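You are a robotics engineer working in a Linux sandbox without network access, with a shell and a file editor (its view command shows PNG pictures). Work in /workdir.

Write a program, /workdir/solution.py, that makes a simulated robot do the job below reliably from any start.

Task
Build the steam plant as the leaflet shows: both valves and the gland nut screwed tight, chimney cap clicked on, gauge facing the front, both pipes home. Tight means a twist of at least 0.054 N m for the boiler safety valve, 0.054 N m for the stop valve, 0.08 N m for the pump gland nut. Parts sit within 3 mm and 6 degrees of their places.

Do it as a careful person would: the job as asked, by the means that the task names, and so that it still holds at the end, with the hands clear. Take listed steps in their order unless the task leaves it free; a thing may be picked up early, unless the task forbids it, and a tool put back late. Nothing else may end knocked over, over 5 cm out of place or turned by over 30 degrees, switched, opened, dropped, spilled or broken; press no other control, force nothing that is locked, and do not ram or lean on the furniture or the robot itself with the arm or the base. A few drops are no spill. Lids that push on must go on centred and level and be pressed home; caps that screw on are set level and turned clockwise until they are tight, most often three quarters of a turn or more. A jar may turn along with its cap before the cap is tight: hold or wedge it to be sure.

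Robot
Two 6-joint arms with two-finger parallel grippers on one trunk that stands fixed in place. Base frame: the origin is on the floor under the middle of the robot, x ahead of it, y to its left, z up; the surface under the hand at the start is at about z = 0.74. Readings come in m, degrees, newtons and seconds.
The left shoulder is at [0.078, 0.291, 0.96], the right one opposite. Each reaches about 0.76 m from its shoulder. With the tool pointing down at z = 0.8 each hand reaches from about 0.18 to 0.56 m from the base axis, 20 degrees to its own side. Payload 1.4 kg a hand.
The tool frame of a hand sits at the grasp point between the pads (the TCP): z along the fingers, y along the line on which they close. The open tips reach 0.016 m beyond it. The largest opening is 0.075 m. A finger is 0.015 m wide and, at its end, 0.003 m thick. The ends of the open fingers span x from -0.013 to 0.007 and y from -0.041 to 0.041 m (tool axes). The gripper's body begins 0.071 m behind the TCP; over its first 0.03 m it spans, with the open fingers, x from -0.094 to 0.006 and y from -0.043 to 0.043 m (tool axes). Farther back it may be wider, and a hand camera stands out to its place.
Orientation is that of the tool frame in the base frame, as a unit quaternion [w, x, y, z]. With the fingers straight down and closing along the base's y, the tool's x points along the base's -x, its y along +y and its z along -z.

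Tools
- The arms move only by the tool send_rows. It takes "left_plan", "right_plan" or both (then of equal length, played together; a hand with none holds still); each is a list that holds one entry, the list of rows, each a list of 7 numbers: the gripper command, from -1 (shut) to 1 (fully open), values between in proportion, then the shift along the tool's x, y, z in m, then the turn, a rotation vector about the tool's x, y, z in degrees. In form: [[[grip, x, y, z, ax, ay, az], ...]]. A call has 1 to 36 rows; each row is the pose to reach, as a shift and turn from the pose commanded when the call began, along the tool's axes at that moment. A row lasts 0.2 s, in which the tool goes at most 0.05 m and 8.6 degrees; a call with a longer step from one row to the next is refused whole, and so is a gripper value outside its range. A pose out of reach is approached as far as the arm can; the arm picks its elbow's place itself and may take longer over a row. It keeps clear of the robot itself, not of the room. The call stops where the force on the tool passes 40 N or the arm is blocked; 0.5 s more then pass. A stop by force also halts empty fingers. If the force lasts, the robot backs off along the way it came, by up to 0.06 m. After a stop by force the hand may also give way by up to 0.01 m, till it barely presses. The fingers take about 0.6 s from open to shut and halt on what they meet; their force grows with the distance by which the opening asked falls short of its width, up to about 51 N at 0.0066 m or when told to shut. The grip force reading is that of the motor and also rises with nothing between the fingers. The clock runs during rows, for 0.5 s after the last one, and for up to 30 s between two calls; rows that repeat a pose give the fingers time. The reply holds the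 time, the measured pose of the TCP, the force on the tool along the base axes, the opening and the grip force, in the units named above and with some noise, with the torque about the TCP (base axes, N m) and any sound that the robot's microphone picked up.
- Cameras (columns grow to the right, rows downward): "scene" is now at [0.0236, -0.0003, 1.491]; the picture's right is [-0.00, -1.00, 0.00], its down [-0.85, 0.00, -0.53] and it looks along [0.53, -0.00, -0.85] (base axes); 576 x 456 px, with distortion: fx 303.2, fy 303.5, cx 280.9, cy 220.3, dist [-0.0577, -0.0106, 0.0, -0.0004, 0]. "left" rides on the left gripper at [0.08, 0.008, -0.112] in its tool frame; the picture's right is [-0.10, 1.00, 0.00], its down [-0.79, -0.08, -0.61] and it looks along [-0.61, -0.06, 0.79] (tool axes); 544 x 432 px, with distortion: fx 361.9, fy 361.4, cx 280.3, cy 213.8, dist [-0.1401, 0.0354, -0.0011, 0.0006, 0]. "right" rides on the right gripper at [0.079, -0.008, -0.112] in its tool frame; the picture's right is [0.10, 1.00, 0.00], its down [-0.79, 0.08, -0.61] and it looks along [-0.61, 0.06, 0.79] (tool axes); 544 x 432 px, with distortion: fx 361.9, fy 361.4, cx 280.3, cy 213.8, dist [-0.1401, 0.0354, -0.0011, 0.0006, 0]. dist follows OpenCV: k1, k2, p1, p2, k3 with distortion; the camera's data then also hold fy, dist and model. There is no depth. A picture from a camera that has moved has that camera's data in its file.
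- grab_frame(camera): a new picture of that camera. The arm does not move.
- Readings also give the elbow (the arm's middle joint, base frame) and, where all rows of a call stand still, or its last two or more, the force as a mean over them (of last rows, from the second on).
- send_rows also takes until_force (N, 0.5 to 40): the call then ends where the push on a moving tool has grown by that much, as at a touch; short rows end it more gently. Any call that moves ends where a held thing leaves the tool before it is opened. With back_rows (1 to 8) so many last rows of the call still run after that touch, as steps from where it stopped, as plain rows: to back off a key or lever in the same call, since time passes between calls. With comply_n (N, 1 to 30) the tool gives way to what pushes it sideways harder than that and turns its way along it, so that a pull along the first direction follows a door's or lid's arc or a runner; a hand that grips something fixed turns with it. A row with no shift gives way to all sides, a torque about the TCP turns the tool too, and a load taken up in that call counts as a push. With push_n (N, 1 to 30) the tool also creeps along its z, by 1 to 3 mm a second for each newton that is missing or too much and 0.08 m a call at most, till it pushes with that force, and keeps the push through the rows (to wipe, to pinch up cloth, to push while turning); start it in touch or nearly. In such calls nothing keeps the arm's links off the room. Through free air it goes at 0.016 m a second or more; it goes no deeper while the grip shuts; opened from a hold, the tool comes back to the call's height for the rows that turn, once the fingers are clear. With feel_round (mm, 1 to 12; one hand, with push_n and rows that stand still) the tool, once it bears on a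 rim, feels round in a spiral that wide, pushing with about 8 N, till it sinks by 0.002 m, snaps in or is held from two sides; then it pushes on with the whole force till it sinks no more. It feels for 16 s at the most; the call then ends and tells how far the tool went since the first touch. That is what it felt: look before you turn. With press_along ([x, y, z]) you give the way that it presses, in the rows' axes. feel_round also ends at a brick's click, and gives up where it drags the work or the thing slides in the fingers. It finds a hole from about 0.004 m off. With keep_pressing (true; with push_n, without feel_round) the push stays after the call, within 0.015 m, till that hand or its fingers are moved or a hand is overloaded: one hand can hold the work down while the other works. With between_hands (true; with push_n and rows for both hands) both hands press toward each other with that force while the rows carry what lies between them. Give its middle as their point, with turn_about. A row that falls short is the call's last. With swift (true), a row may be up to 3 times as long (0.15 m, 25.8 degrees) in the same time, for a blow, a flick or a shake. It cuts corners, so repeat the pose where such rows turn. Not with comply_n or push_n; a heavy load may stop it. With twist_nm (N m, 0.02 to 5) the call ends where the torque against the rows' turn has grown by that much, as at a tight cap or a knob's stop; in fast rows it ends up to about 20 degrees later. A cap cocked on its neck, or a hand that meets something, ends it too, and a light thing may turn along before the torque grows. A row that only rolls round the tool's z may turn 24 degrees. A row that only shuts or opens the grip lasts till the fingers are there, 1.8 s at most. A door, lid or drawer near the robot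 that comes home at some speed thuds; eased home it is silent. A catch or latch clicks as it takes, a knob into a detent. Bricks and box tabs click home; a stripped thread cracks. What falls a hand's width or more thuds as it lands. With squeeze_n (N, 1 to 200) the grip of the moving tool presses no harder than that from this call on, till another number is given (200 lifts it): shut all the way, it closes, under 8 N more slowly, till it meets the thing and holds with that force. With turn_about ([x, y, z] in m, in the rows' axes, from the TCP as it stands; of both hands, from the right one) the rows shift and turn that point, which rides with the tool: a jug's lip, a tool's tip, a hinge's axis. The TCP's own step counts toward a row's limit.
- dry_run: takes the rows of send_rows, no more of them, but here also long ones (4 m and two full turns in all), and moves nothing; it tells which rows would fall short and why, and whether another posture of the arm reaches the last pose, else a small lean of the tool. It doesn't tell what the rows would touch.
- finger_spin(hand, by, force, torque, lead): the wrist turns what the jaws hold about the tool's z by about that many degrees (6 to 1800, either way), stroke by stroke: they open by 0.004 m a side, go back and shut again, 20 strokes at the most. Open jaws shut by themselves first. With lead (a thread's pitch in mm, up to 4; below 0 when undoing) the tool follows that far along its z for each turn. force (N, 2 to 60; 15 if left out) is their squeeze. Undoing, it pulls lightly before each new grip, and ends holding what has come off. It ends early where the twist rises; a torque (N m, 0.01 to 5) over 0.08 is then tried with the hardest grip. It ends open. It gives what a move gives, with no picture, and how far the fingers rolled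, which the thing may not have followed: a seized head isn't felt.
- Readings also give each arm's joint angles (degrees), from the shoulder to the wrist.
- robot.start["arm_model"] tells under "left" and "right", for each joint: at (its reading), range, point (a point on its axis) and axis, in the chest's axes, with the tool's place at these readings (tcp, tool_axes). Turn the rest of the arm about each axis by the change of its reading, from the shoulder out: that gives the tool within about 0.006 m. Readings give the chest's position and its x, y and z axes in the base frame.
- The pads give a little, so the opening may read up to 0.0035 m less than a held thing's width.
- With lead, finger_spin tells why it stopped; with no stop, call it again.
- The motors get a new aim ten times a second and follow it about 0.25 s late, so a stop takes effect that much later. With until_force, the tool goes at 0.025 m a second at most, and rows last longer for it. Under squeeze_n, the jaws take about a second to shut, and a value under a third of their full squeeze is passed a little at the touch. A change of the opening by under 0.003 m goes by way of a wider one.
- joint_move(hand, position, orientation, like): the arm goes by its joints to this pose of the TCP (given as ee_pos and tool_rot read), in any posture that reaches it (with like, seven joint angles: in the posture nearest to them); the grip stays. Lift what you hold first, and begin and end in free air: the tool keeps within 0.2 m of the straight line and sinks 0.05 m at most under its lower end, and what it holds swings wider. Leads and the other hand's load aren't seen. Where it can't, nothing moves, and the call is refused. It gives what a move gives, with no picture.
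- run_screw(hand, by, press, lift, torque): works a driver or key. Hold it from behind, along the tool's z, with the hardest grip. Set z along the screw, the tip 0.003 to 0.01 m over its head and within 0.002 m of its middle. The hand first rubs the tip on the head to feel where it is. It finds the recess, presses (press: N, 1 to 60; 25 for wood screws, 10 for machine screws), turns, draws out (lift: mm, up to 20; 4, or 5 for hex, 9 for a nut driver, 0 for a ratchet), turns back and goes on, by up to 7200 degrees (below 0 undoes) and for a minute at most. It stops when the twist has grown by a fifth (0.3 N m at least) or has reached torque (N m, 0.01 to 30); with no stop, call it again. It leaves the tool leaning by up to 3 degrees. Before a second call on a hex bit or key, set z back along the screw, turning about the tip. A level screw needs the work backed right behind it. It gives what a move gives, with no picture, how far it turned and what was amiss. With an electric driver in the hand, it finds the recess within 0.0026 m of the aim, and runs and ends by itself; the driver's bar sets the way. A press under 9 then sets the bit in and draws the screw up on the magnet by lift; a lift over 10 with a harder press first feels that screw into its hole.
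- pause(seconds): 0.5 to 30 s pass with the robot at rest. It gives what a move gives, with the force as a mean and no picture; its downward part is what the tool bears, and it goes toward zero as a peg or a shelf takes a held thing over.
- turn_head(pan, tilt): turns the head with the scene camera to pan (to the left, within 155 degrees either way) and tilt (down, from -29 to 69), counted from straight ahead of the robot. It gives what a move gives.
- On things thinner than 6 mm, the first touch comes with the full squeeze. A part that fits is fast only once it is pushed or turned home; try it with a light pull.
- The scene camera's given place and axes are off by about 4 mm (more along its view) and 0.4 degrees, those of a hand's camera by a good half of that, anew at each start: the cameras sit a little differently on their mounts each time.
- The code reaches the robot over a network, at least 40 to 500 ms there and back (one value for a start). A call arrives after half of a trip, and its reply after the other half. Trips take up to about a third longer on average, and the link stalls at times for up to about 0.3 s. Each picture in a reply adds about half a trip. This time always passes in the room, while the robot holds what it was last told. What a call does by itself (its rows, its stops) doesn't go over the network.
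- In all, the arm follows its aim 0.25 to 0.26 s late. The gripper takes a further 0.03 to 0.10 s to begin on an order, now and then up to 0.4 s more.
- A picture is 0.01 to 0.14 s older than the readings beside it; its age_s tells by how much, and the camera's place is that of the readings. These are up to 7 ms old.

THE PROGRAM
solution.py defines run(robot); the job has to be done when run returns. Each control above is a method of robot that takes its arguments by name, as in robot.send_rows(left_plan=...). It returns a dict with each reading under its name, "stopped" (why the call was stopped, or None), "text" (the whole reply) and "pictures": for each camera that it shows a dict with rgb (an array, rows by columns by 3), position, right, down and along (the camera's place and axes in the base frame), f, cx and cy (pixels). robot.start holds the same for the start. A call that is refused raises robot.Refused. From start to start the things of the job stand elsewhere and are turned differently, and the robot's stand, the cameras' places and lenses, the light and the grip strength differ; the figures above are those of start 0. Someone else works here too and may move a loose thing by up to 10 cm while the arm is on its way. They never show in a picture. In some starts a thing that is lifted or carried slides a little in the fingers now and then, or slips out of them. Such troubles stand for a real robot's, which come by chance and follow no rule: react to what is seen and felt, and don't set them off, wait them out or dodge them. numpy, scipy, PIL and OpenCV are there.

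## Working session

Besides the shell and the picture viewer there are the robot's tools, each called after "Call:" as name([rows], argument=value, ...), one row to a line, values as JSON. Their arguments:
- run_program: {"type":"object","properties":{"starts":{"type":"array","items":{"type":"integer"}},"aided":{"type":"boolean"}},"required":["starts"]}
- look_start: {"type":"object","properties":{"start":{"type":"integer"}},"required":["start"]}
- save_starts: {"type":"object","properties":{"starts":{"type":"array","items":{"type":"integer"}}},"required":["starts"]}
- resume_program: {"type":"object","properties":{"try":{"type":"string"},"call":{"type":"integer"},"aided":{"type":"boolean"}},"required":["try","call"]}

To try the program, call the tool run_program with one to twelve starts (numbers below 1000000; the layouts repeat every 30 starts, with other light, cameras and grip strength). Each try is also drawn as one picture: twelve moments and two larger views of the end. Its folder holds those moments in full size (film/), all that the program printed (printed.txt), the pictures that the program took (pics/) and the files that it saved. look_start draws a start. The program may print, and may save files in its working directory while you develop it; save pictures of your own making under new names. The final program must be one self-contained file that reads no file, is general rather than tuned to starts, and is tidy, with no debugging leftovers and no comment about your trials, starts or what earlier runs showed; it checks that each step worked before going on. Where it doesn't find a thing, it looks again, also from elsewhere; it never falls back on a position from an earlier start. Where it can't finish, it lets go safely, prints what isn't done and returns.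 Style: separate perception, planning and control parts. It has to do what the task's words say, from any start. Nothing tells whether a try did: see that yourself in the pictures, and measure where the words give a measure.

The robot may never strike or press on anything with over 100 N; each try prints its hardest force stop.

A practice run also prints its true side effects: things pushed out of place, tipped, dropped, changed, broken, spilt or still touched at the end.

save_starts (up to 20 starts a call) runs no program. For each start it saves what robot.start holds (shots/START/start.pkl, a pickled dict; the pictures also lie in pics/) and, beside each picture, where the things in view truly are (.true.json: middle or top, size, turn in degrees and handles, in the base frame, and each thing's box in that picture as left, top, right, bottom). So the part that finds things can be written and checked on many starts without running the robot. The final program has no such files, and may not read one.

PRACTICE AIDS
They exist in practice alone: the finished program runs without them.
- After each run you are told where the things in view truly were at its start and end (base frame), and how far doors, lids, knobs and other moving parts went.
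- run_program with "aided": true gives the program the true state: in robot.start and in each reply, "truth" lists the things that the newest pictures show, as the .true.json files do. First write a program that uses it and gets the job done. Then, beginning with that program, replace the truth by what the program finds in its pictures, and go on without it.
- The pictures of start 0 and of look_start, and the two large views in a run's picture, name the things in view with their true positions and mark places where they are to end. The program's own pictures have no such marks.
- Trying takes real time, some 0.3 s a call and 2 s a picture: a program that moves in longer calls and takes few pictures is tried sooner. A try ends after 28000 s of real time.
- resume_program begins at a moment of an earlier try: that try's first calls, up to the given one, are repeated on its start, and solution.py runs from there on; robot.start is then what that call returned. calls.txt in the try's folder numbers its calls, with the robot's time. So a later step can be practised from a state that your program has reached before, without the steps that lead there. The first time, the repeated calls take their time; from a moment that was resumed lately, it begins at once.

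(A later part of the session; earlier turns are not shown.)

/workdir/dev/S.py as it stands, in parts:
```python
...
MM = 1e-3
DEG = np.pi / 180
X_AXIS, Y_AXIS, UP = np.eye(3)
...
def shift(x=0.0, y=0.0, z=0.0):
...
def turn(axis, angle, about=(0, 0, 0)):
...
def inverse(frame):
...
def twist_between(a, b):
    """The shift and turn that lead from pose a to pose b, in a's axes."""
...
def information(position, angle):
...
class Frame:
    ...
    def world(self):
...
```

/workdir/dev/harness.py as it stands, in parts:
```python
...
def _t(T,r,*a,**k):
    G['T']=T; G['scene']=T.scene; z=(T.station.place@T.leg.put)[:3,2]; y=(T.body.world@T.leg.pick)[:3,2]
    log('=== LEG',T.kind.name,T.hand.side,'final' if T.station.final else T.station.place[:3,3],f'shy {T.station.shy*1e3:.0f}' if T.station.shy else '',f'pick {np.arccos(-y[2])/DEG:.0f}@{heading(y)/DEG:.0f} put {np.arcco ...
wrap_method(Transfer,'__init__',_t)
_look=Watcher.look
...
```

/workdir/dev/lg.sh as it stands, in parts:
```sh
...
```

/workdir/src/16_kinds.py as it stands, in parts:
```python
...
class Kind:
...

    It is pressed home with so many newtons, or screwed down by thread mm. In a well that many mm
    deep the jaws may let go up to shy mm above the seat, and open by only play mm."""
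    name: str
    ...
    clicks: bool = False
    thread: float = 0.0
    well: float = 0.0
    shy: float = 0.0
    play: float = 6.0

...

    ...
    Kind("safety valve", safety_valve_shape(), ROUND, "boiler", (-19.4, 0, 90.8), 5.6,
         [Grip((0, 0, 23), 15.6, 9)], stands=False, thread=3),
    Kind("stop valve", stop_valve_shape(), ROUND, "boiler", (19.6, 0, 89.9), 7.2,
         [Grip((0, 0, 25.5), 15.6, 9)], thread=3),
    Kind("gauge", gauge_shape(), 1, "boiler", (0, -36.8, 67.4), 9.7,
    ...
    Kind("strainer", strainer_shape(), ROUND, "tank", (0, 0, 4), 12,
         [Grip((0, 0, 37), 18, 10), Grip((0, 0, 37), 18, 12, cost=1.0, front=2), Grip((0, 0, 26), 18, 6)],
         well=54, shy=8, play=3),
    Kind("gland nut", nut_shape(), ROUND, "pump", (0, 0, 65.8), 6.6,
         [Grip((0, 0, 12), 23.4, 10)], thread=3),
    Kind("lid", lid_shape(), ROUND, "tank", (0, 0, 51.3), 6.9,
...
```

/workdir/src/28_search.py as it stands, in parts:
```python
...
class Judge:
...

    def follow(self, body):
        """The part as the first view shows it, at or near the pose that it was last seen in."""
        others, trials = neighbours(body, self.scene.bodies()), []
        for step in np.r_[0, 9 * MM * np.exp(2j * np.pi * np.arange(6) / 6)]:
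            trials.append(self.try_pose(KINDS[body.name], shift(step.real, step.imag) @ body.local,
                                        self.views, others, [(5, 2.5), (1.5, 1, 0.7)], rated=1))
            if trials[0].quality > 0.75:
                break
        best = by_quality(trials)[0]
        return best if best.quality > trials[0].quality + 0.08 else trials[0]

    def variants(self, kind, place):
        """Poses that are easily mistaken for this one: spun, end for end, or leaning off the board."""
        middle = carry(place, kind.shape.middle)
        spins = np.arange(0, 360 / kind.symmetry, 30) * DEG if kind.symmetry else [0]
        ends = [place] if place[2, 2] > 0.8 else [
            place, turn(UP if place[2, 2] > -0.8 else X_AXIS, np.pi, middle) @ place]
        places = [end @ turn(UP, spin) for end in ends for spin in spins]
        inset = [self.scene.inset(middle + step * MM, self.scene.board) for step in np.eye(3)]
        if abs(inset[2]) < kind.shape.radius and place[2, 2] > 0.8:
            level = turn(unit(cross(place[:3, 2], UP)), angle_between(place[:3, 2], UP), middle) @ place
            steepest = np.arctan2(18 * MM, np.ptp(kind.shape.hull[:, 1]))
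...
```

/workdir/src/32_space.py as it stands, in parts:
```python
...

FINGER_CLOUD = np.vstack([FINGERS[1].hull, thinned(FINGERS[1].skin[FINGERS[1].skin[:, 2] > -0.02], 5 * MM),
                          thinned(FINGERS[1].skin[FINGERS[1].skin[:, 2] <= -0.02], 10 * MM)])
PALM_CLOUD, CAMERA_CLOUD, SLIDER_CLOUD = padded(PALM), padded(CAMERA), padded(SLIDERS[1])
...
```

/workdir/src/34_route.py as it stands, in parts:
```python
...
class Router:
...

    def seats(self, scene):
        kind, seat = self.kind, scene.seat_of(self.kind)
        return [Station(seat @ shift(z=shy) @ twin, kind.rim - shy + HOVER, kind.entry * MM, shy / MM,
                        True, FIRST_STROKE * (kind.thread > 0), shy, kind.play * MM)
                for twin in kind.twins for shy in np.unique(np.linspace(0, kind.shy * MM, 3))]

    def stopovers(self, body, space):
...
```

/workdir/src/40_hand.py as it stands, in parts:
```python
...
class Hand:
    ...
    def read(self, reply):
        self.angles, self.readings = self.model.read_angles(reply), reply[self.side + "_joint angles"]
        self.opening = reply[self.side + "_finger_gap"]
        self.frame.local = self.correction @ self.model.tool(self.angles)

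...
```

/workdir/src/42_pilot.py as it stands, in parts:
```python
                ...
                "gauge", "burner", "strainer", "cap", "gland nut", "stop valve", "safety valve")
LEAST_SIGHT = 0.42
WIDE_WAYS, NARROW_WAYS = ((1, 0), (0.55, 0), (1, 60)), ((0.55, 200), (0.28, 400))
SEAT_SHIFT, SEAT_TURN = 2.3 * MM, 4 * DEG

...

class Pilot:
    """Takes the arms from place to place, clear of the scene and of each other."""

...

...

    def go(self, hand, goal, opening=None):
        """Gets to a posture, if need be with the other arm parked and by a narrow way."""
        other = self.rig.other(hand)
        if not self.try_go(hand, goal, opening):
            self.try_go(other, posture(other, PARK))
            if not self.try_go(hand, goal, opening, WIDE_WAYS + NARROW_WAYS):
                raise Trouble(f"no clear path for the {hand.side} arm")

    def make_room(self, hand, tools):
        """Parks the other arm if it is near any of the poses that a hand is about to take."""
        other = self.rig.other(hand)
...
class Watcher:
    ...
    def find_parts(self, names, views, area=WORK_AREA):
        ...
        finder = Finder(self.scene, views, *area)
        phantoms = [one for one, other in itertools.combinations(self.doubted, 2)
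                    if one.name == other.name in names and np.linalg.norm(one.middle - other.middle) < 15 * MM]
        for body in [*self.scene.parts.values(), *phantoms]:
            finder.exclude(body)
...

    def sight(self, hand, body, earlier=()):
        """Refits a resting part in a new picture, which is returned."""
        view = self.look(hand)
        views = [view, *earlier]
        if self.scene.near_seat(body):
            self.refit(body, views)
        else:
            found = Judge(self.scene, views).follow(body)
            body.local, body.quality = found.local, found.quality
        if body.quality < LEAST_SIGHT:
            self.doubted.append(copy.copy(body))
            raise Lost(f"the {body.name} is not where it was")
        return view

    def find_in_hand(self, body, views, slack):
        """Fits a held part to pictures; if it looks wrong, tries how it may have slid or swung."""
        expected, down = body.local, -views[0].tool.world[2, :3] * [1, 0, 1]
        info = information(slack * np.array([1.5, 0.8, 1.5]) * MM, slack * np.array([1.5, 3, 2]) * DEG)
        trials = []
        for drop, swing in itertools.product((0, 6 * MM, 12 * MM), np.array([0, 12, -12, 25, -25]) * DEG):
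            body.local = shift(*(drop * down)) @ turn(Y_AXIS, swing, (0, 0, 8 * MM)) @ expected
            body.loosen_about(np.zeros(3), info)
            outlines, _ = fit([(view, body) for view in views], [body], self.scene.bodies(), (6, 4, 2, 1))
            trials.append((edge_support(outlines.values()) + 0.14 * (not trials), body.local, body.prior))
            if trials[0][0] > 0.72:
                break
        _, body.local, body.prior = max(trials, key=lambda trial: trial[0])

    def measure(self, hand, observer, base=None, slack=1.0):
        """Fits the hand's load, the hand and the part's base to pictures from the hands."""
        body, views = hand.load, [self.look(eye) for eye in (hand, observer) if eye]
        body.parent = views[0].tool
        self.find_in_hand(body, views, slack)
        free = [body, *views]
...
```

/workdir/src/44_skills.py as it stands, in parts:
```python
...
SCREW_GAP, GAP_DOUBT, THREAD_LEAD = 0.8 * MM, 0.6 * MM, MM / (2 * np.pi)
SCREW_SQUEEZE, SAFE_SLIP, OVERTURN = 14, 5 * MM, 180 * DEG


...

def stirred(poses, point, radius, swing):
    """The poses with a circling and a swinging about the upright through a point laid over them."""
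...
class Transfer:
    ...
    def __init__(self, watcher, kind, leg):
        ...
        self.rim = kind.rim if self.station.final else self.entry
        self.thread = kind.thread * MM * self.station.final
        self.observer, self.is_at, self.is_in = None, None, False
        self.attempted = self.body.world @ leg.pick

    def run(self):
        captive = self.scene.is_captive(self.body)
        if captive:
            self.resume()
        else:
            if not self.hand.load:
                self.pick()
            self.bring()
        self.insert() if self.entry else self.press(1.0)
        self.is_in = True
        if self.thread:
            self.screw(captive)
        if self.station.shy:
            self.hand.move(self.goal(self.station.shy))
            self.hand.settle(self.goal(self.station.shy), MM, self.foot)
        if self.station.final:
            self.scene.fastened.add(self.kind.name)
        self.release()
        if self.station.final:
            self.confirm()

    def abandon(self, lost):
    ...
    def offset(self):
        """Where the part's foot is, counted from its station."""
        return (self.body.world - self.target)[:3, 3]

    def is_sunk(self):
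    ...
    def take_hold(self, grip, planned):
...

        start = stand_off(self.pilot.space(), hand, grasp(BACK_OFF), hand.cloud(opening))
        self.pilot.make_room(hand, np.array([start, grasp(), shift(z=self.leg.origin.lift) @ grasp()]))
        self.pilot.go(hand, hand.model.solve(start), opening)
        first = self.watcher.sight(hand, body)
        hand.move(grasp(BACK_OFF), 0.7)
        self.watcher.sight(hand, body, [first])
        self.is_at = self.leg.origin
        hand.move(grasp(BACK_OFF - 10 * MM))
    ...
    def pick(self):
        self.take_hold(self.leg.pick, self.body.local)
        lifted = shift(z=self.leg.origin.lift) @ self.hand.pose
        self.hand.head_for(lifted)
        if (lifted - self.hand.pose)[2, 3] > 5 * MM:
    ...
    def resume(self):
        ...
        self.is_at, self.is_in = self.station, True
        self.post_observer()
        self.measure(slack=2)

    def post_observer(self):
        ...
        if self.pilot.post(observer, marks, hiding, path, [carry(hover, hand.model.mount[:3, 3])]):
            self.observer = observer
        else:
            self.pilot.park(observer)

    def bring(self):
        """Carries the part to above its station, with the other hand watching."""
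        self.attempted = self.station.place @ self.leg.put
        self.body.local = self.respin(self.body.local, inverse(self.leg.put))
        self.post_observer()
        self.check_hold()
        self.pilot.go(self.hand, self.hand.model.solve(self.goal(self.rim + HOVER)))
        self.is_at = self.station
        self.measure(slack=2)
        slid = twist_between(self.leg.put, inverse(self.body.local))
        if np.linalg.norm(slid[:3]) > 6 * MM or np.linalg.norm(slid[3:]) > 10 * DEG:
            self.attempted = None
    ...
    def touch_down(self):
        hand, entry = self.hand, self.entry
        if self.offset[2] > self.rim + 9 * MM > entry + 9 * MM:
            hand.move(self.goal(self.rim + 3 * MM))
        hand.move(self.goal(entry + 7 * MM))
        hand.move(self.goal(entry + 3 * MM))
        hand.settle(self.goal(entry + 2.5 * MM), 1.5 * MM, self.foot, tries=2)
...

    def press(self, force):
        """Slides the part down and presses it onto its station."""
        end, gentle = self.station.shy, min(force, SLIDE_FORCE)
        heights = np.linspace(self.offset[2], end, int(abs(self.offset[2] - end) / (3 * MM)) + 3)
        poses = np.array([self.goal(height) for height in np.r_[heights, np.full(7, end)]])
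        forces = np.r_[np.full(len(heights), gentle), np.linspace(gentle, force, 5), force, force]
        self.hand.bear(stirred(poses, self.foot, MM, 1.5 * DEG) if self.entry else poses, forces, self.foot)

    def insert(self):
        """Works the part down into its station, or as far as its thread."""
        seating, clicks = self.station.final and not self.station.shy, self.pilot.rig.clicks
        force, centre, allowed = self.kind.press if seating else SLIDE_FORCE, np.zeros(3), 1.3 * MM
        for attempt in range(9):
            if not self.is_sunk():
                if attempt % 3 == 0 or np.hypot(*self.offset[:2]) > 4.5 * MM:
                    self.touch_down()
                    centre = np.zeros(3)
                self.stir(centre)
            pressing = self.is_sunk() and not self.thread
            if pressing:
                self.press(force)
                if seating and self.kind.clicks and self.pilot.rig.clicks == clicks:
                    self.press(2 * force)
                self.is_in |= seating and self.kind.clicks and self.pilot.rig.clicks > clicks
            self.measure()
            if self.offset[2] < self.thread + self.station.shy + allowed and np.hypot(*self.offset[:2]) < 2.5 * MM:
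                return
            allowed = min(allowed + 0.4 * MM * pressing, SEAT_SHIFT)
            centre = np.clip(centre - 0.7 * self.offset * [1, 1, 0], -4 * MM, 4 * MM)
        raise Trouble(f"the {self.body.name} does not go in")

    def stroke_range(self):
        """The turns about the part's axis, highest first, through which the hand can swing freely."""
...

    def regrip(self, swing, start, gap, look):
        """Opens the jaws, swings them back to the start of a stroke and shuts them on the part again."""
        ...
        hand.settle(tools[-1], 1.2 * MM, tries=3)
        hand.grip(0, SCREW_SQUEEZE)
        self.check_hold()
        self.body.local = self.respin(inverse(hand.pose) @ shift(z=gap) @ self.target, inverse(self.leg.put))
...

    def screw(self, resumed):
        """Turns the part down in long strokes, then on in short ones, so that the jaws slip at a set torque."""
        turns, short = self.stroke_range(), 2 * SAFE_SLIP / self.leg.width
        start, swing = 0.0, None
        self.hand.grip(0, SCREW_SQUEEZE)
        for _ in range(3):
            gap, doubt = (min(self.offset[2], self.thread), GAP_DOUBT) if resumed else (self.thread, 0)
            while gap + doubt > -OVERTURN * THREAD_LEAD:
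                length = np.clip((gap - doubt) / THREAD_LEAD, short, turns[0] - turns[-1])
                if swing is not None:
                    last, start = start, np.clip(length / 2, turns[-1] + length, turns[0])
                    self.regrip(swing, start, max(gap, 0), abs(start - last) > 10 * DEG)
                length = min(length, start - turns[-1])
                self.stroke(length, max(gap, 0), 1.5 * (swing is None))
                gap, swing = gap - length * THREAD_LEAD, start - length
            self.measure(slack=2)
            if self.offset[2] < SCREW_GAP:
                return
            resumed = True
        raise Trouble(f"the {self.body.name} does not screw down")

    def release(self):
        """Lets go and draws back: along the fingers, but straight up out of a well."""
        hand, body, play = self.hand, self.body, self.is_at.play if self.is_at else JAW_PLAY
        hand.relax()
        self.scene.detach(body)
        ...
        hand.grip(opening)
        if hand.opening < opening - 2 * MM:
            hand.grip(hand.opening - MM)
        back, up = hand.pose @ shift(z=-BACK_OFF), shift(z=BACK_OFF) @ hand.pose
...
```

View /tmp/v.jpg

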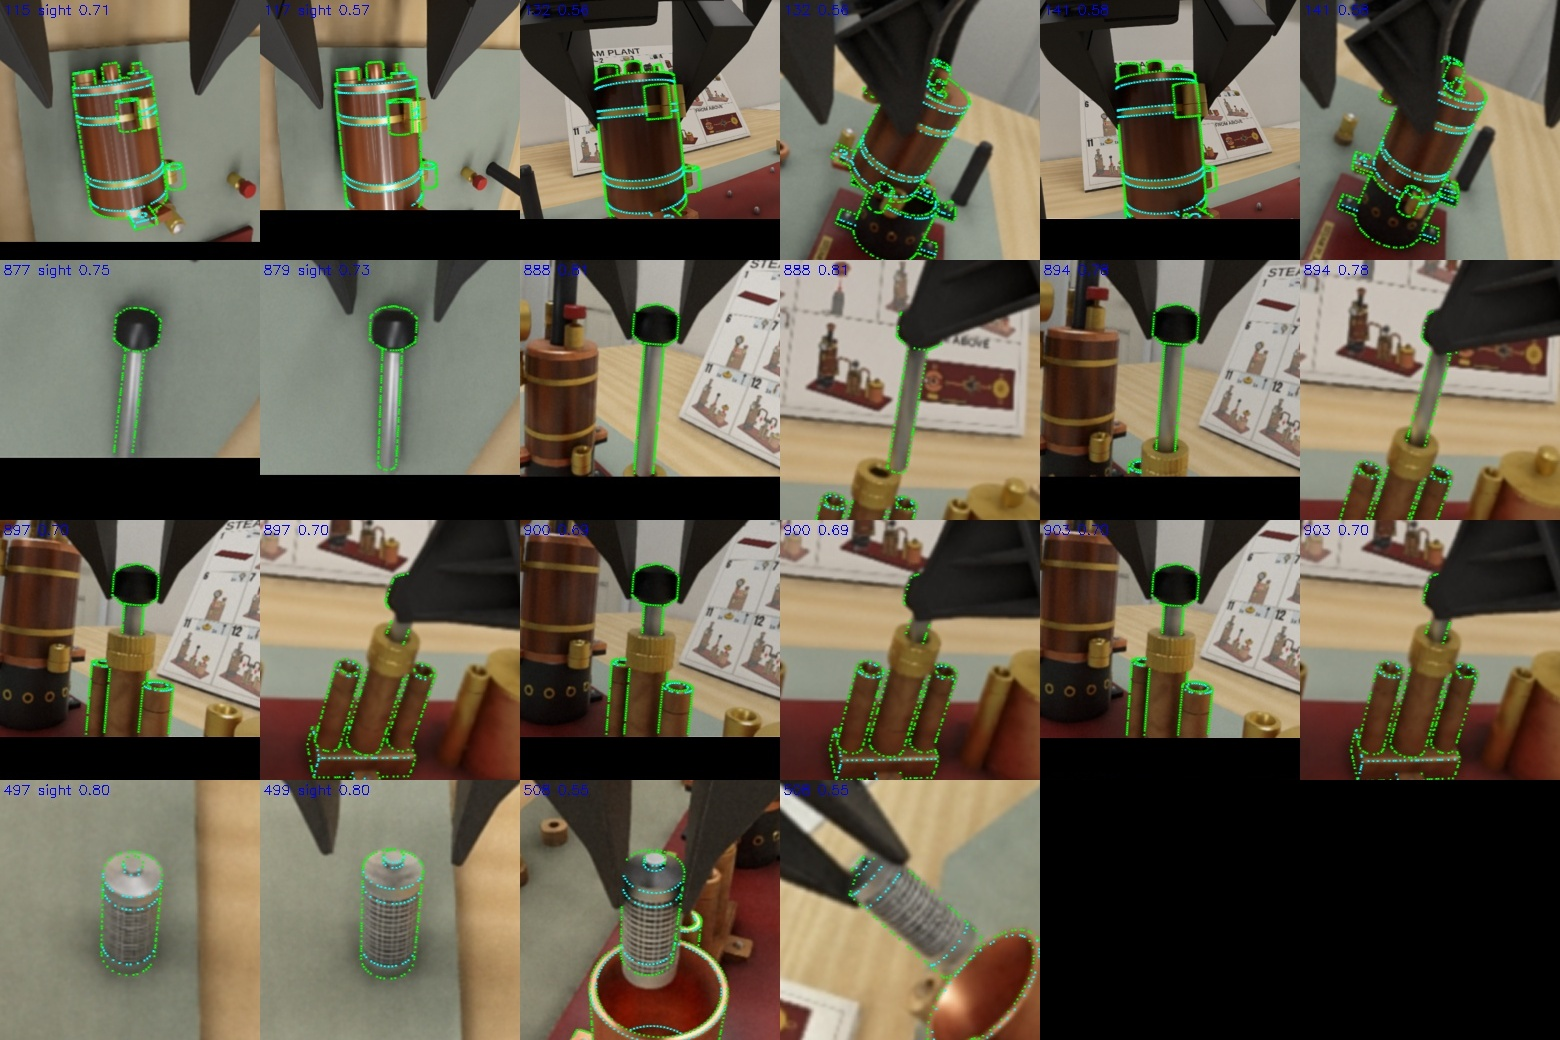

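```bash
cd /workdir; bash dev/lg.sh 026_start21 553 583 200 | sed -e 's/ [lr] gap \([0-9.]*\) F/ \1 F/; s/base \[[^]]*\]//' | grep -v "^\[55[4-9]\] [0-9]" ; echo; bash dev/lg.sh 026_start2 | awk -F'[][]' '($2>=40 && $2<=100)' | cut -c1-150;  bash dev/lg.sh 026_start2 792 812 200; grep -n "^\[80[0-9]\]" runs/026_start2/log.txt | cut -c1-50 | head -3; ls runs/026_start2/m | grep "ck7\|ck8\|wide"
```

```text
[553] CONFIRM pump True q 0.73 base q [0.89, 0.83] [-0.1 0.3 -0.2 0.1 0.2 -0.3] TRUE [0.519, 0.109, 0.793] yaw -90.0 tilt 0 z [0.757, 0.83]
[553] END calls 553 pics 123 sim 990s real 1187s waiting 1012s cpu 83s 
[553] === LEG strainer left [0.34 0.36 0.76] pick 1@178 put 0@-107 width 18 
[556] sight strainer q 0.76 moved [-0. 0.5 0.9]
[558] sight strainer q 0.80 moved [0.1 -0.1 -0.5]
[560] 2 30.1 F[1. -0. 1.] tcp-part[-1. 1.3 6.4] 
[561] 2 30.1 F[-1. 2. 0.] tcp-part[-1.1 0.5 -0.1] 
[562] 1 16.9 F[0. -0. 1.] tcp-part[-0.9 0.3 0.2] 
[563] 3 16.9 F[0. 1. -1.] off[-52.3 -357.5 5.9] rot[0.4 -0.6 -61.3] 
[564] 2 75.1 F[1. -1. 1.] 
[565] 21 16.9 F[-1. -2. 0.] off[0.1 -0. 13.7] rot[0. 0.1 -0.2] 
[566] measure strainer q 0.48 in hand [0.6 0.4 -1.] [0.1 6.8 1.7] base 16.9 F[-1. -2. 0.] off[-1.9 -1.1 18.2] rot[-6. 3.5 -1.9] TRUE [0.351, 0.375, 0.772] yaw -74.0 tilt 89 z [0.763, 0.782]
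[567] 16 16.9 F[-0. 0. 3.] off[1.2 0.8 3.6] rot[-0.2 -0.2 -0.1] 
[568] 2 16.9 F[-0. 0. 0.] off[1.3 1. 4.2] rot[-0.2 -0.2 0.] 
[569] 1 29.9 F[0. 0. -0.] tcp-part[-0.3 -0.2 -1.] 
[570] 3 29.9 F[3. 1. -1.] tcp-part[-1.7 -3.1 30.1] 
[571] 3 29.9 F[1. 0. -1.] tcp-part[-5.5 -9.4 91.] 
[571] END calls 571 pics 126 sim 1028s real 1222s waiting 1040s cpu 90s 
[571] === LEG strainer left [0.35 -0.14 0.75] pick 30@-120 put 60@-60 width 18 
[572] 6 29.9 F[-3. -1. 0.] tcp-part[23.4 39.2 78.4] 
[573] sight strainer q 0.71 moved [-3. 3.2 4.2]
[574] 8 29.9 F[0. 0. -1.] tcp-part[-0.6 -1. 31.5] 
[575] sight strainer q 0.48 moved [1.3 -0.9 0.7]
[576] 2 29.9 F[2. 1. -0.] tcp-part[-2.7 -2.7 19.2] 
[577] 2 29.9 F[1. 1. -0.] tcp-part[-1.6 -1.4 6.8] 
[578] 2 29.9 F[-0. 0. 1.] tcp-part[-0.6 -0.7 0.] 
[579] 1 0.0 F[0. 0. -0.] tcp-part[-1. -0.8 -0.9] 
[579] TROUBLE the jaws missed the strainer TRUE [0.353, 0.38, 0.758] yaw -28.0 tilt 90 z [0.748, 0.768] 
[579] END calls 579 pics 128 sim 1041s real 1233s waiting 1048s cpu 93s 
[580] 2 0.0 F[0. -0. 0.] tcp-part[-1.5 -1.1 -0.8] 
[581] 1 30.1 F[0. 0. -0.] tcp-part[-1.5 -1.3 -0.5] 
[582] 3 30.1 F[-1. -0. -2.] tcp-part[-3. -3.2 30.3] 
[583] 3 30.1 F[-1. 0. -2.] tcp-part[-5.7 -8.1 91.4] 
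[583] NOTE trouble: the jaws missed the strainer 

[65] CONFIRM burner True q 0.76 base q [0.94, 0.91] [0.3 0.6 -0.1 0.8 -0.4 -0.] TRUE [0.52, 0.165, 0.766] yaw 14.0 tilt 0 z [0.757, 0.775]
[65] === LEG firebox left final pick 0@-88 put 0@-37 width 56 
[69] TROUBLE the firebox is not where it was TRUE [0.423, 0.305, 0.775] yaw -158.0 tilt 0 z [0.749, 0.801] 
[69] NOTE trouble: the firebox is not where it was 
[81] FOUND firebox [425.39 309.07 775.41] q 1.03 TRUE [0.423, 0.305, 0.775] yaw -158.0 tilt 0 z [0.749, 0.801] 
[81] === LEG firebox left final pick 0@158 put 0@-37 width 56 
[792] sight wide pipe q 1.04 moved [0.2 -0.2 -0.5]
[793] 3 l gap 17.4 F[-0. 1. 2.] tcp-part[-9.1 4. 27.5] 
[794] sight wide pipe q 1.01 moved [-0.1 0.1 0.4]
[795] 2 l gap 17.4 F[-1. 2. -0.] tcp-part[-6.6 4.4 16.4] 
[796] 2 l gap 17.4 F[-0. 1. 0.] tcp-part[-5.6 3.5 17.8] 
[797] 2 l gap 17.4 F[-0. 1. 1.] tcp-part[-2.8 0.7 6.4] 
[798] 2 l gap 17.4 F[-1. 1. 0.] tcp-part[-0.8 -0.9 0.2] 
[799] 2 l gap 17.4 F[1. 0. 0.] tcp-part[-0.6 0.6 -1.2] 
[800] 1 l gap 4.7 F[0. -1. 1.] tcp-part[-1.1 1.4 -2.5] 
[801] 3 l gap 4.7 F[-1. 0. -1.] off[-138.1 -47.8 -33.9] rot[-0.1 -0. -0.] 
[802] 14 r gap 74.6 F[1. -0. 1.] 
[803] 14 r gap 74.6 F[0. 0. -1.] 
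[804] 22 l gap 4.7 F[-3. 1. 0.] off[-0.7 -0.5 20.4] rot[-0.2 0.3 0.1] 
[806] measure wide pipe q 0.62 in hand [-0.9 1.4 -0.1] [0.4 0.1 1.4]  [0.56, 0.0] l gap 4.7 F[-3. 1. 0.] off[1. -1.6 22.] rot[0.3 0.3 -1.3] TRUE [0.52, 0.102, 0.864] yaw -90.0 tilt 1 z [0.834, 0.895] 
[807] 2 l gap 4.7 F[-3. 2. -2.] off[-1.1 2. 14.1] rot[0.4 0.4 0.] 
[808] 2 l gap 4.7 F[3. -1. -0.] off[0.2 -0. 11.7] rot[-0.1 0. 0.1] 
[809] 3 l gap 4.7 F[-1. 1. 0.] off[-1.7 0.4 8.7] rot[0.1 0.2 0.] 
[810] 20 l gap 4.7 F[4. -2. 1.] off[0.3 -0.4 3.5] rot[-0.1 0.4 0.1] 
[811] 11 l gap 4.7 F[-0. -0. 4.] off[-0.4 -1. -0.8] rot[0. 0.3 -0.2] 
805:[800] 1 l gap 4.7 F[0. -1. 1.] tcp-part[-1.1 1
806:[801] 3 l gap 4.7 F[-1. 0. -1.] off[-138.1 -47
807:[802] 14 r gap 74.6 F[1. -0. 1.] 
824_wide_pipe.jpg
835_wide_pipe.jpg
919_wide_pipe.jpg
924_wide_pipe.jpg
947_wide_pipe.jpg
950_wide_pipe.jpg
ck733.pkl
ck762.pkl
ck789.pkl
ck81.pkl
ck825.pkl
ck847.pkl
```

```bash
cd /workdir; python3 - <<'E'
import re,glob,collections,numpy as np
for key,pat in (('sight',r'\] sight ([a-z ]+) q ([\d.]+)'),('measure',r'\] measure ([a-z ]+) q ([\d.]+)'),('confirm',r'CONFIRM ([a-z ]+) True q ([\d.]+)')):
    d=collections.defaultdict(list)
    for f in glob.glob('runs/02[346]_*/log.txt'):
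        seen=collections.Counter()
        for m in re.finditer(pat,open(f).read()):
            seen[m[1]]+=1
            if seen[m[1]]<=(2 if key=='sight' else 2): d[m[1]].append(float(m[2]))
    print(key,'; '.join(f"{k} {np.sort(v)[:3].round(2).tolist()} {np.median(v):.2f}".replace('0.','.') for k,v in d.items()))
E
```

```text
sight burner [.84, .84, .86] 1.10; firebox [.75, .79, .81] .99; boiler [.54, .59, .67] .89; safety valve [.86, .89, .9] .96; stop valve [1.01, 1.04, 1.05] 1.12; gauge [.73, .79, .8] .98; chimney [1.08, 1.08, 1.1] 1.15; cap [.85, .91, .93] 1.08; tank [.95, .99, .99] 1.08; pump [.71, .75, .78] 1.05; strainer [.65, .68, .72] .82; gland nut [1.07, 1.14, 1.16] 1.20; ram [.34, .48, .48] .92; wide pipe [.83, .86, .9] 1.02; narrow pipe [.86, .87, .93] 1.00; lid [.85, .86, .92] 1.05
measure burner [.74, .76, .76] .82; firebox [.68, .7, .7] .72; boiler [.56, .59, .63] .68; safety valve [.66, .67, .68] .73; stop valve [.64, .65, .72] .77; gauge [.62, .63, .63] .70; chimney [.74, .75, .75] .80; cap [.59, .64, .65] .76; tank [.67, .69, .69] .78; pump [.63, .65, .67] .75; strainer [.48, .55, .59] .74; gland nut [.68, .71, .72] .81; wide pipe [.0, .0, .46] .73; narrow pipe [.42, .42, .5] .66; lid [.58, .58, .6] .71; ram [.66, .68, .7] .79
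confirm burner [.72, .73, .74] .77; firebox [.43, .75, .76] .79; boiler [.65, .65, .66] .70; safety valve [.71, .72, .73] .74; stop valve [.72, .73, .74] .77; gauge [.67, .72, .73] .75; chimney [.79, .79, .8] .85; cap [.73, .73, .73] .76; tank [.68, .71, .73] .77; pump [.68, .71, .72] .74; gland nut [.76, .78, .78] .81; wide pipe [.65, .71, .71] .76; strainer [.54, .73, .73] .76; lid [.69, .7, .72] .76; ram [.73, .74, .76] .80; narrow pipe [.63, .66, .7] .71
```

```bash
cd /workdir; python3 - <<'E'
import re,glob,collections,numpy as np
for f in sorted(glob.glob('runs/02[346]_*/log.txt')):
    first=False;o=[]
    for l in open(f):
        if '=== LEG' in l: first=True; leg=re.search(r'pick \d+',l)[0][5:]+'/'+re.search(r'put \d+',l)[0][4:]
        m=re.search(r'\] measure ([a-z ]+) q ([\d.]+) in hand \[(.*?)\] \[(.*?)\]',l)
        if m and first:
            first=False; p=np.array(m[3].split(),float); r=np.array(m[4].split(),float)
            if np.linalg.norm(p)>3.2 or np.linalg.norm(r)>7: o.append(f"{m[1]} {leg} q{m[2][1:]} {p.round().astype(int).tolist()}{r.round().astype(int).tolist()}".replace(', ',','))
    if o: print(f[5:-8],'; '.join(o[:9]))
E
```

```text
023_start12 lid 20/10 q.72 [1,-1,-3][0,0,3]
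023_start13 burner 0/0 q.79 [2,0,-4][0,-1,0]
023_start15 gauge 31/69 q.63 [2,1,3][2,-3,-4]
023_start3 wide pipe 45/41 q.57 [-1,-2,-4][-2,5,4]
023_start7 strainer 20/20 q.59 [-5,1,7][0,-5,-1]; strainer 20/15 q.60 [4,0,-8][0,5,1]
023_start9 firebox 0/0 q.72 [3,0,3][0,1,-5]
026_start0 tank 20/20 q.78 [0,-2,-2][0,1,0]; ram 60/60 q.85 [-2,-1,3][0,1,1]
026_start1 pump 60/60 q.82 [0,-1,-3][-5,1,-2]; strainer 20/20 q.55 [2,-1,-4][-2,-6,1]; strainer 30/30 q.72 [2,0,-3][1,0,-1]; strainer 30/30 q.74 [1,-1,-3][0,0,0]; ram 5/80 q.70 [-2,0,3][3,3,1]
026_start10 firebox 50/50 q.70 [16,0,7][0,-1,0]
026_start15 strainer 20/20 q.55 [1,0,2][-1,-9,2]; strainer 11/11 q.73 [0,0,-2][1,8,0]
026_start2 boiler 30/34 q.63 [-2,1,-4][0,0,0]; wide pipe 40/40 q.68 [-3,-3,0][2,-6,-2]; wide pipe 45/49 q.84 [0,0,2][11,7,2]; narrow pipe 25/25 q.62 [-2,-2,2][1,4,7]
026_start20 cap 54/54 q.39 [-3,0,-2][-1,4,1]; cap 74/58 q.46 [-1,0,-4][-1,24,-1]; cap 50/81 q.60 [-2,0,2][0,11,2]; strainer 30/30 q.81 [-3,1,1][0,18,0]; lid 15/30 q.58 [3,1,-5][1,0,2]; ram 44/40 q.78 [4,1,2][-1,-4,1]; cap 32/29 q.12 [-4,0,-5][-1,0,-3]
026_start21 strainer 1/0 q.48 [1,0,-1][0,7,2]; strainer 40/50 q.74 [-2,-1,3][0,3,0]; ram 34/50 q.81 [-1,-1,4][0,5,0]; ram 43/37 q.51 [1,0,6][-1,-22,2]; ram 37/37 q.54 [-5,0,-4][1,25,-1]
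026_start3 ram 28/60 q.79 [-2,0,3][0,1,-1]
026_start6 narrow pipe 17/18 q.70 [0,-2,1][3,2,8]
026_start9 firebox 0/0 q.70 [1,0,14][0,0,0]
```

```bash
cd /workdir; cat dev/ed.py; cat > /tmp/e1.py <<'E'
from ed import *
K='16_kinds.py'; SK='44_skills.py'; P='42_pilot.py'; H='40_hand.py'; R='34_route.py'; SE='28_search.py'
sub(K,'''    It is pressed home with so many newtons, or screwed down by thread mm. In a well that many mm
    deep the jaws may let go up to shy mm above the seat, and open by only play mm."""''',
'''    It is pressed home with so many newtons, or screwed down by thread mm to a twist in N m. In a
    well that many mm deep the jaws let go shy mm above the seat, and open by only play mm."""''')
sub(K,"    thread: float = 0.0\n","    thread: float = 0.0\n    twist: float = 0.0\n")
sub(K,"stands=False, thread=3)","stands=False, thread=3, twist=0.054)")
sub(K,"[Grip((0, 0, 25.5), 15.6, 9)], thread=3)","[Grip((0, 0, 25.5), 15.6, 9)], thread=3, twist=0.054)")
sub(K,"[Grip((0, 0, 12), 23.4, 10)], thread=3)","[Grip((0, 0, 12), 23.4, 10)], thread=3, twist=0.08)")
sub(K,"[Grip((0, 0, 37), 18, 10), Grip((0, 0, 37), 18, 12, cost=1.0, front=2), Grip((0, 0, 26), 18, 6)],\n         well=54, shy=8, play=3)",
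 "[Grip((0, 0, 37), 18, 11), Grip((0, 0, 37), 18, 12, cost=1.0, front=2), Grip((0, 0, 26), 18, 6)],\n         well=54, shy=8, play=1.8)")
method(R,'seats','''    def seats(self, scene):
        kind, shy = self.kind, self.kind.shy * MM
        return [Station(scene.seat_of(kind) @ shift(z=shy) @ twin, kind.rim - shy + HOVER, kind.entry * MM,
                        final=True, stroke=FIRST_STROKE * (kind.thread > 0), play=kind.play * MM)
                for twin in kind.twins]
''','Router')
sub(R,"    shy: float = 0.0\n","")
sub('32_space.py','''FINGER_CLOUD = np.vstack([FINGERS[1].hull, thinned(FINGERS[1].skin[FINGERS[1].skin[:, 2] > -0.02], 5 * MM),
''','''FINGER_CLOUD = np.vstack([FINGERS[1].hull, thinned(FINGERS[1].edges[FINGERS[1].edges[:, 2] > -0.01], 2.5 * MM),
                          thinned(FINGERS[1].skin[FINGERS[1].skin[:, 2] > -0.02], 6 * MM),
''')
sub(H,'''        self.opening = reply[self.side + "_finger_gap"]
''','''        self.opening, self.twist = reply[self.side + "_finger_gap"], reply[self.side + "_torque"][2]
''')
method(P,'go','''    def go(self, hand, goal, opening=None):
        """Gets to a posture, if need be by a narrow way. Returns whether the other arm had to be parked."""
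        if self.try_go(hand, goal, opening):
            return False
        other = self.rig.other(hand)
        self.try_go(other, posture(other, PARK))
        if not self.try_go(hand, goal, opening, WIDE_WAYS + NARROW_WAYS):
            raise Trouble(f"no clear path for the {hand.side} arm")
        return True
''','Pilot')
sub(P,"LEAST_SIGHT = 0.42\n","LEAST_SIGHT, FAIR_SIGHT = 0.42, 0.66\n")
method(P,'sight','''    def sight(self, hand, body, earlier=()):
        """Refits a resting part in a new picture, which is returned. A poor fit is doubted once."""
        view = self.look(hand)
        views, is_loose = [view, *earlier], not self.scene.near_seat(body)
        if is_loose:
            found = Judge(self.scene, views).follow(body)
            body.local, body.quality = found.local, found.quality
        else:
            self.refit(body, views)
        is_new = is_loose and not any(is_same(body, other) for other in self.doubted)
        if body.quality < (FAIR_SIGHT if is_new else LEAST_SIGHT):
            self.doubted.append(copy.copy(body))
            raise Lost(f"the {body.name} is not where it was")
        return view
''','Watcher')
sub(P,'''        phantoms = [one for one, other in itertools.combinations(self.doubted, 2)
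                    if one.name == other.name in names and np.linalg.norm(one.middle - other.middle) < 15 * MM]
''','''        phantoms = [one for one, other in itertools.combinations(self.doubted, 2)
                    if one.name in names and is_same(one, other)]
''')
sub(P,'''class Pilot:
''','''def is_same(one, other):
    return one.name == other.name and np.linalg.norm(one.middle - other.middle) < 15 * MM


class Pilot:
''')
method(P,'find_in_hand','''    def find_in_hand(self, body, views, slack):
        """Fits a held part to pictures; unless it looks right, tries how it may have slid, swung or spun."""
        expected, down = body.local, -views[0].tool.world[2, :3] * [1, 0, 1]
        places = [shift(*(drop * MM * down)) @ turn(Y_AXIS, swing * DEG, (0, 0, 8 * MM)) @ expected
                  for drop in (0, 4, 8, 12, 17) for swing in (0, 12, -12, 25, -25)]
        if KINDS[body.name].symmetry != ROUND:
            places += [expected @ turn(UP, spin * DEG) for spin in (13, -13)]
        trials = []
        for place in places:
            body.local, scale = place, 2 if trials else slack
            body.loosen_about(np.zeros(3), information(scale * HOLD_SHIFT, scale * HOLD_TURN))
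            outlines, _ = fit([(view, body) for view in views], [body], self.scene.bodies(), (6, 4, 2, 1))
            support, count = edge_support(outlines.values()), sum(map(len, outlines.values()))
            trials.append(((support - 0.4) * count + (0 if trials else 10 + 0.06 * count / slack),
                           body.local, body.prior, body.info))
            if len(trials) == 1 and support > 0.55 + 0.08 * slack:
                break
        _, body.local, body.prior, body.info = max(trials, key=lambda trial: trial[0])
''','Watcher')
sub(P,"SEAT_SHIFT, SEAT_TURN =","HOLD_SHIFT, HOLD_TURN = np.array([1.5, 0.8, 1.5]) * MM, np.array([1.5, 3, 2]) * DEG\nSEAT_SHIFT, SEAT_TURN =")
method(SE,'follow','''    def follow(self, body):
        """The part as the first view shows it, at or near the pose that it was last seen in."""
        kind, others = KINDS[body.name], neighbours(body, self.scene.bodies())

        def better(best, places, by):
            trials = [self.try_pose(kind, place, self.views, others, [(5, 2.5), (1.5, 1, 0.7)], rated=1)
                      for place in places]
            return by_quality([best] + [trial for trial in trials if not best or trial.quality > best.quality + by])[0]

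        best = better(None, [body.local], 0)
        if best.quality < 0.8:
            steps = 9 * MM * np.exp(2j * np.pi * np.arange(6) / 6)
            best = better(best, [shift(step.real, step.imag) @ body.local for step in steps]
                          + [turn(UP, yaw * DEG, body.middle) @ body.local for yaw in (20, -20, 40, -40)], 0.06)
        if abs(best.local[2, 2]) < 0.8:
            flipped = turn(UP, np.pi, best.middle) @ best.local
            best = better(best, [flipped @ shift(z=step * MM) for step in (0, 4, -4)], 0.02)
        if kind.symmetry != ROUND and (best.quality < 0.8 or abs(best.local[2, 2]) < 0.8):
            best = better(best, [best.local @ turn(UP, spin * DEG) for spin in (13, -13, 26, -26)], 0.02)
        return best
''','Judge')

sub(SK,"SCREW_SQUEEZE, SAFE_SLIP, OVERTURN = 14, 5 * MM, 180 * DEG\n",
"SAFE_SLIP, OVERTURN = 5 * MM, 500 * DEG\nRUNNING_SQUEEZE, TIGHT_SQUEEZE, IDLE_TWIST = 14, 28, 0.05\n")
sub(SK,"        self.thread = kind.thread * MM * self.station.final\n",
"        self.thread, self.shy = np.array([kind.thread, kind.shy]) * MM * self.station.final\n")
method(SK,'run','''    def run(self):
        captive = self.scene.is_captive(self.body)
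        if captive:
            self.resume()
        else:
            if not self.hand.load:
                self.pick()
            self.bring()
        self.insert() if self.entry else self.press(1.0)
        self.is_in = True
        if self.thread:
            self.screw(captive)
        if self.shy:
            self.hand.move(self.goal(self.shy))
            self.hand.settle(self.goal(self.shy), MM, self.foot)
        if self.station.final:
            self.scene.fastened.add(self.kind.name)
        self.release()
        if self.station.final:
            self.confirm()
''','Transfer')
sub(SK,'''        """Where the part's foot is, counted from its station."""
        return (self.body.world - self.target)[:3, 3]
''','''        """How high the part is over its station, and how far aside where it enters."""
        miss = (self.body.world - self.target)[:3]
        return miss[:, 3] + max(self.entry - miss[2, 3], 0) * miss[:, 2] * [1, 1, 0]
''')
method(SK,'measure','''    def measure(self, slack):
        """Finds out how the part lies in the jaws; deep in a well, only where the hand is."""
        self.check_hold()
        if self.station.final and self.kind.well and self.offset[2] < self.kind.well * MM / 2:
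            self.watcher.look(self.hand)
            return
        base = self.scene.base_of(self.kind) if self.station.final else None
        self.watcher.measure(self.hand, self.observer, base, slack if self.observer else slack / 2)
        self.body.local = self.respin(self.body.local, inverse(self.leg.put))
        if self.body.quality < 0.35 and not self.is_sunk():
            raise Unseen(f"the {self.body.name} is not seen in the hand")
        if not self.is_in and differ(self.leg.put, inverse(self.body.local), 6 * MM, 10 * DEG):
            self.attempted = None
            raise Trouble(f"the {self.body.name} has shifted in the jaws")
''','Transfer')
sub(SK,'''def stirred(''','''def differ(one, other, distance, angle):
    twist = twist_between(one, other)
    return np.linalg.norm(twist[:3]) > distance or np.linalg.norm(twist[3:]) > angle


def stirred(''')
sub(SK,'''        first = self.watcher.sight(hand, body)
        hand.move(grasp(BACK_OFF), 0.7)
        self.watcher.sight(hand, body, [first])
''','''        first = sight()
        hand.move(grasp(BACK_OFF), 0.7)
        sight(first)
''')
sub(SK,'''        start = stand_off(self.pilot.space(), hand, grasp(BACK_OFF), hand.cloud(opening))
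''','''        def sight(*earlier):
            view = self.watcher.sight(hand, body, earlier)
            if differ(planned @ grip, grasp(), 9 * MM, 8 * DEG):
                self.attempted = None
                raise Trouble(f"the {body.name} lies otherwise than planned")
            return view

        start = stand_off(self.pilot.space(), hand, grasp(BACK_OFF), hand.cloud(opening))
''')
sub(SK,'''        self.take_hold(self.leg.pick, self.body.local)
''','''        self.take_hold(self.leg.pick, self.body.local)
        self.scene.fastened.discard(self.kind.name)
''')
sub(SK,"        self.post_observer()\n        self.measure(slack=2)\n","        self.post_observer()\n        self.measure(2)\n")
sub(SK,'''            self.observer = observer
        else:
            self.pilot.park(observer)
''','''            self.observer = observer
        else:
            self.observer = None
            self.pilot.park(observer)
''')
method(SK,'bring','''    def bring(self):
        """Carries the part to above its station, with the other hand watching."""
        self.attempted = self.station.place @ self.leg.put
        self.body.local = self.respin(self.body.local, inverse(self.leg.put))
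        self.post_observer()
        self.check_hold()
        if self.pilot.go(self.hand, self.hand.model.solve(self.goal(self.rim + HOVER))) or not self.observer:
            self.post_observer()
        self.is_at = self.station
        self.measure(2)
''','Transfer')
sub(SK,'''        hand, entry = self.hand, self.entry
        if self.offset[2] > self.rim + 9 * MM > entry + 9 * MM:
''','''        hand, entry = self.hand, self.entry
        if self.offset[2] < entry + 2 * MM:
            hand.head_for(shift(z=entry + 6 * MM - self.offset[2]) @ hand.pose)
        if self.offset[2] > self.rim + 9 * MM > entry + 9 * MM:
''')
method(SK,'press','''    def press(self, force):
        """Slides the part down, presses it onto its station and eases off."""
        gentle, clicks = min(force, SLIDE_FORCE), self.pilot.rig.clicks
        heights = np.linspace(self.offset[2], self.shy, int(abs(self.offset[2] - self.shy) / (3 * MM)) + 3)
        poses = np.array([self.goal(height) for height in np.r_[heights, np.full(7, self.shy)]])
        forces = np.r_[np.full(len(heights), gentle), np.linspace(gentle, force, 5), force, force]
        with contextlib.suppress(Blocked):
            self.hand.bear(stirred(poses, self.foot, MM, 1.5 * DEG) if self.entry else poses, forces, self.foot)
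            if force > gentle:
                self.hand.bear(poses[-2:], [force / 2, gentle], self.foot)
        if self.kind.clicks and self.station.final and self.pilot.rig.clicks > clicks:
            self.scene.fastened.add(self.kind.name)
''','Transfer')
method(SK,'insert','''    def insert(self):
        """Works the part down into its station: till it clicks, is home, or rests on its thread."""
        kind, seating = self.kind, self.station.final and not self.shy
        force, centre, allowed = kind.press if seating else SLIDE_FORCE, np.zeros(3), 1.3 * MM
        for attempt in range(9):
            if not self.is_sunk():
                if attempt % 3 == 0 or np.hypot(*self.offset[:2]) > 4.5 * MM:
                    self.touch_down()
                    centre = np.zeros(3)
                self.stir(centre)
            pressing = self.is_sunk() and not self.thread
            if pressing:
                self.press(force)
                if seating and kind.clicks and (self.scene.is_fast(kind) or force > 2 * kind.press):
                    return
                force += 0.4 * kind.press * (seating and kind.clicks)
            self.measure(0.4 if self.is_sunk() else 1)
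            is_down = self.offset[2] < self.thread + self.shy + allowed and np.hypot(*self.offset[:2]) < 2.5 * MM
            if is_down and not (seating and kind.clicks):
                return
            allowed = min(allowed + 0.4 * MM * pressing, SEAT_SHIFT)
            centre = np.clip(centre - 0.7 * self.offset * [1, 1, 0], -4 * MM, 4 * MM)
        raise Trouble(f"the {self.body.name} does not go in")
''','Transfer')
sub(SK,"    def regrip(self, swing, start, gap, look):","    def regrip(self, swing, start, gap, squeeze, look):")
sub(SK,"        hand.grip(0, SCREW_SQUEEZE)\n        self.check_hold()","        hand.grip(0, squeeze)\n        self.check_hold()")
method(SK,'screw','''    def screw(self, resumed):
        """Runs the part down in long strokes, then turns on in short ones till the jaws slip on it."""
        turns, short = self.stroke_range(), 2 * SAFE_SLIP / self.leg.width
        start, swing, needed = 0.0, None, IDLE_TWIST + 1.3 * self.kind.twist
        self.hand.grip(0, RUNNING_SQUEEZE)
        for attempt in range(3):
            gap, doubt = (min(self.offset[2], self.thread), GAP_DOUBT) if resumed else (self.thread, 0)
            twists = [0, 0, 0]
            while gap + doubt > -OVERTURN * THREAD_LEAD and np.median(twists[-3:]) < needed:
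                length = np.clip((gap - doubt) / THREAD_LEAD, short, turns[0] - turns[-1])
                squeeze = RUNNING_SQUEEZE if length > short else TIGHT_SQUEEZE + 8 * attempt
                if swing is not None:
                    last, start = start, np.clip(length / 2, turns[-1] + length, turns[0])
                    self.regrip(swing, start, max(gap, 0), squeeze, abs(start - last) > 10 * DEG)
                length = min(length, start - turns[-1])
                self.stroke(length, max(gap, 0), 1.5 * (swing is None))
                twists.append(self.hand.twist * (squeeze > RUNNING_SQUEEZE))
                gap, swing = gap - length * THREAD_LEAD, start - length
            self.hand.relax()
            self.measure(2)
            if self.offset[2] < SCREW_GAP and (np.median(twists[-3:]) > needed or attempt == 2):
                return
            resumed = True
        raise Trouble(f"the {self.body.name} does not screw down")
''','Transfer')
sub(SK,"        if hand.opening < opening - 2 * MM:\n","        if hand.opening < opening - 0.8 * MM:\n")
sub('../dev/harness.py',"f'shy {T.station.shy*1e3:.0f}' if T.station.shy else '',","")
E
dev/py /tmp/e1.py && python3 dev/build.py && grep -n "shy" src/*.py | cut -c1-140; cat dev/routes.py; cat dev/top.py
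```

```text
import re
def sub(f,a,b,n=1):
    f='/workdir/src/'+f if not f.startswith('/') else f
    s=open(f).read(); assert a in s,(f,a); open(f,'w').write(s.replace(a,b,n))
def method(f,name,new,cls=None):
    """replace (or, with an empty text, delete) a method or function"""
    f='/workdir/src/'+f; s=open(f).read(); k=s.index('class '+cls) if cls else 0
    m=re.compile(r'^( *)def %s\('%name,re.M).search(s,k); ind=len(m.group(1)); i=m.start()
    if s[:i].rstrip('\n').split('\n')[-1].strip().startswith('@'): i=s.rindex('\n',0,i-1)+1
    e=re.compile(r'\n\n+(?= {0,%d}\S)'%ind).search(s,m.end()); j=e.start() if e else len(s.rstrip('\n'))
    new=new.strip('\n')
    s=s[:i]+new+s[j:] if new else s[:i].rstrip('\n')+s[j:]
    open(f,'w').write(s)
src/16_kinds.py:29:    well that many mm deep the jaws let go shy mm above the seat, and open by only play mm."""
src/16_kinds.py:43:    shy: float = 0.0
src/16_kinds.py:100:         well=54, shy=8, play=1.8),
src/34_route.py:107:        kind, shy = self.kind, self.kind.shy * MM
src/34_route.py:108:        return [Station(scene.seat_of(kind) @ shift(z=shy) @ twin, kind.rim - shy + HOVER, kind.entry * MM,
src/44_skills.py:51:        self.thread, self.shy = np.array([kind.thread, kind.shy]) * MM * self.station.final
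src/44_skills.py:67:        if self.shy:
src/44_skills.py:68:            self.hand.move(self.goal(self.shy))
src/44_skills.py:69:            self.hand.settle(self.goal(self.shy), MM, self.foot)
src/44_skills.py:235:        heights = np.linspace(self.offset[2], self.shy, int(abs(self.offset[2] - self.shy) / (3 * MM)) + 3)
src/44_skills.py:236:        poses = np.array([self.goal(height) for height in np.r_[heights, np.full(7, self.shy)]])
src/44_skills.py:247:        kind, seating = self.kind, self.station.final and not self.shy
src/44_skills.py:262:            is_down = self.offset[2] < self.thread + self.shy + allowed and np.hypot(*self.offset[:2]) < 2.5 * MM
from det import *
from types import SimpleNamespace as NS
def desc(T): z=T[:3,2]; return f"{np.arccos(-z[2])/DEG:.0f}@{heading(z)/DEG:.0f}"
_c=Router.cheapest
def ch(R,st,*a): r=_c(R,st,*a); R.last=(*r,st); return r
Router.cheapest=ch
def load_scene(s):
    sc,ms=pickle.load(open(f'/tmp/scene{s}.pkl','rb'))
    sc.seated=[]
    for n,b in sc.parts.items(): b.shape=KINDS[n].shape
    return sc,[NS(model=m,load=None) for m in ms]
if __name__=='__main__':
  for s in sys.argv[1:]:
    sc,hands=load_scene(s); t0=time.time(); out=f'{s} bed {sc.bedplate.world[:2,3]}:'
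    for k in KINDS.values():
        fu=sc.foreseen(k); b=sc.parts[k.name]
        if not Router(fu,hands,k).first_leg(fu.parts[k.name]):
            R=Router(sc,hands,k); leg=R.first_leg(b,fu); out+=f' STAGE {k.name} {R.last[0]:.0f}'
            if leg: b.local=leg.station.place
    for k in KINDS.values():
        b=sc.parts[k.name]; o=f' | {k.name}'
        for i in range(5):
            R=Router(sc,hands,k); leg=R.first_leg(b)
            if i==0: c=R.last[0]
            if leg is None: o+=' NONE'+str([np.isfinite(x.prices).sum(1).tolist() for x in R.last[2][:4]]); break
            o+=f" {R.last[0]:.0f}{'LR'[leg.hand is hands[1]]}"+(f"{desc(leg.station.place@leg.put)}" if leg.station.final else 'h' if leg.station.entry else 's')+(f' shy{leg.station.shy*1e3:.0f}' if leg.station.shy else ''); b.local=leg.station.place
            if leg.station.final: break
        if c>9 or k.well: out+=o
        sc.attach(k)
    print(out,f'{time.time()-t0:.0f}s',flush=True)
from routes import *
def top(sc,size=520,mark=None):
    im=np.full((size*7//13,size,3),255,np.uint8); s=size/1.3
    f=lambda p: np.int32(np.c_[(0.65-p[:,1])*s,(0.88-p[:,0])*s])
    for b in [sc.board,sc.bedplate,sc.leaflet]+sc.holders+list(sc.parts.values()):
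        p=f(carry(b.world,b.shape.skin))
        if b in (sc.board,sc.bedplate,sc.leaflet): cv2.polylines(im,[cv2.convexHull(p)],True,(150,150,150))
        else:
            for q in p[::3]: cv2.circle(im,tuple(q),0,(0,0,255) if b.name==mark else (0,120,0) if b.name=='holder' else (90,60,0))
            if b.name!='holder': cv2.putText(im,b.name[:6],tuple(p.mean(0).astype(int)+[4,-6]),0,.33,(0,0,0))
    return im
if __name__=='__main__':
    ims=[]
    for a in sys.argv[1:]:
        s,_,m=a.partition(':'); im=top(load_scene(s)[0],780,m); cv2.putText(im,s,(5,15),0,.5,(255,0,0)); ims.append(im)
    cv2.imwrite('/tmp/a.png',sheet(ims,2))
```

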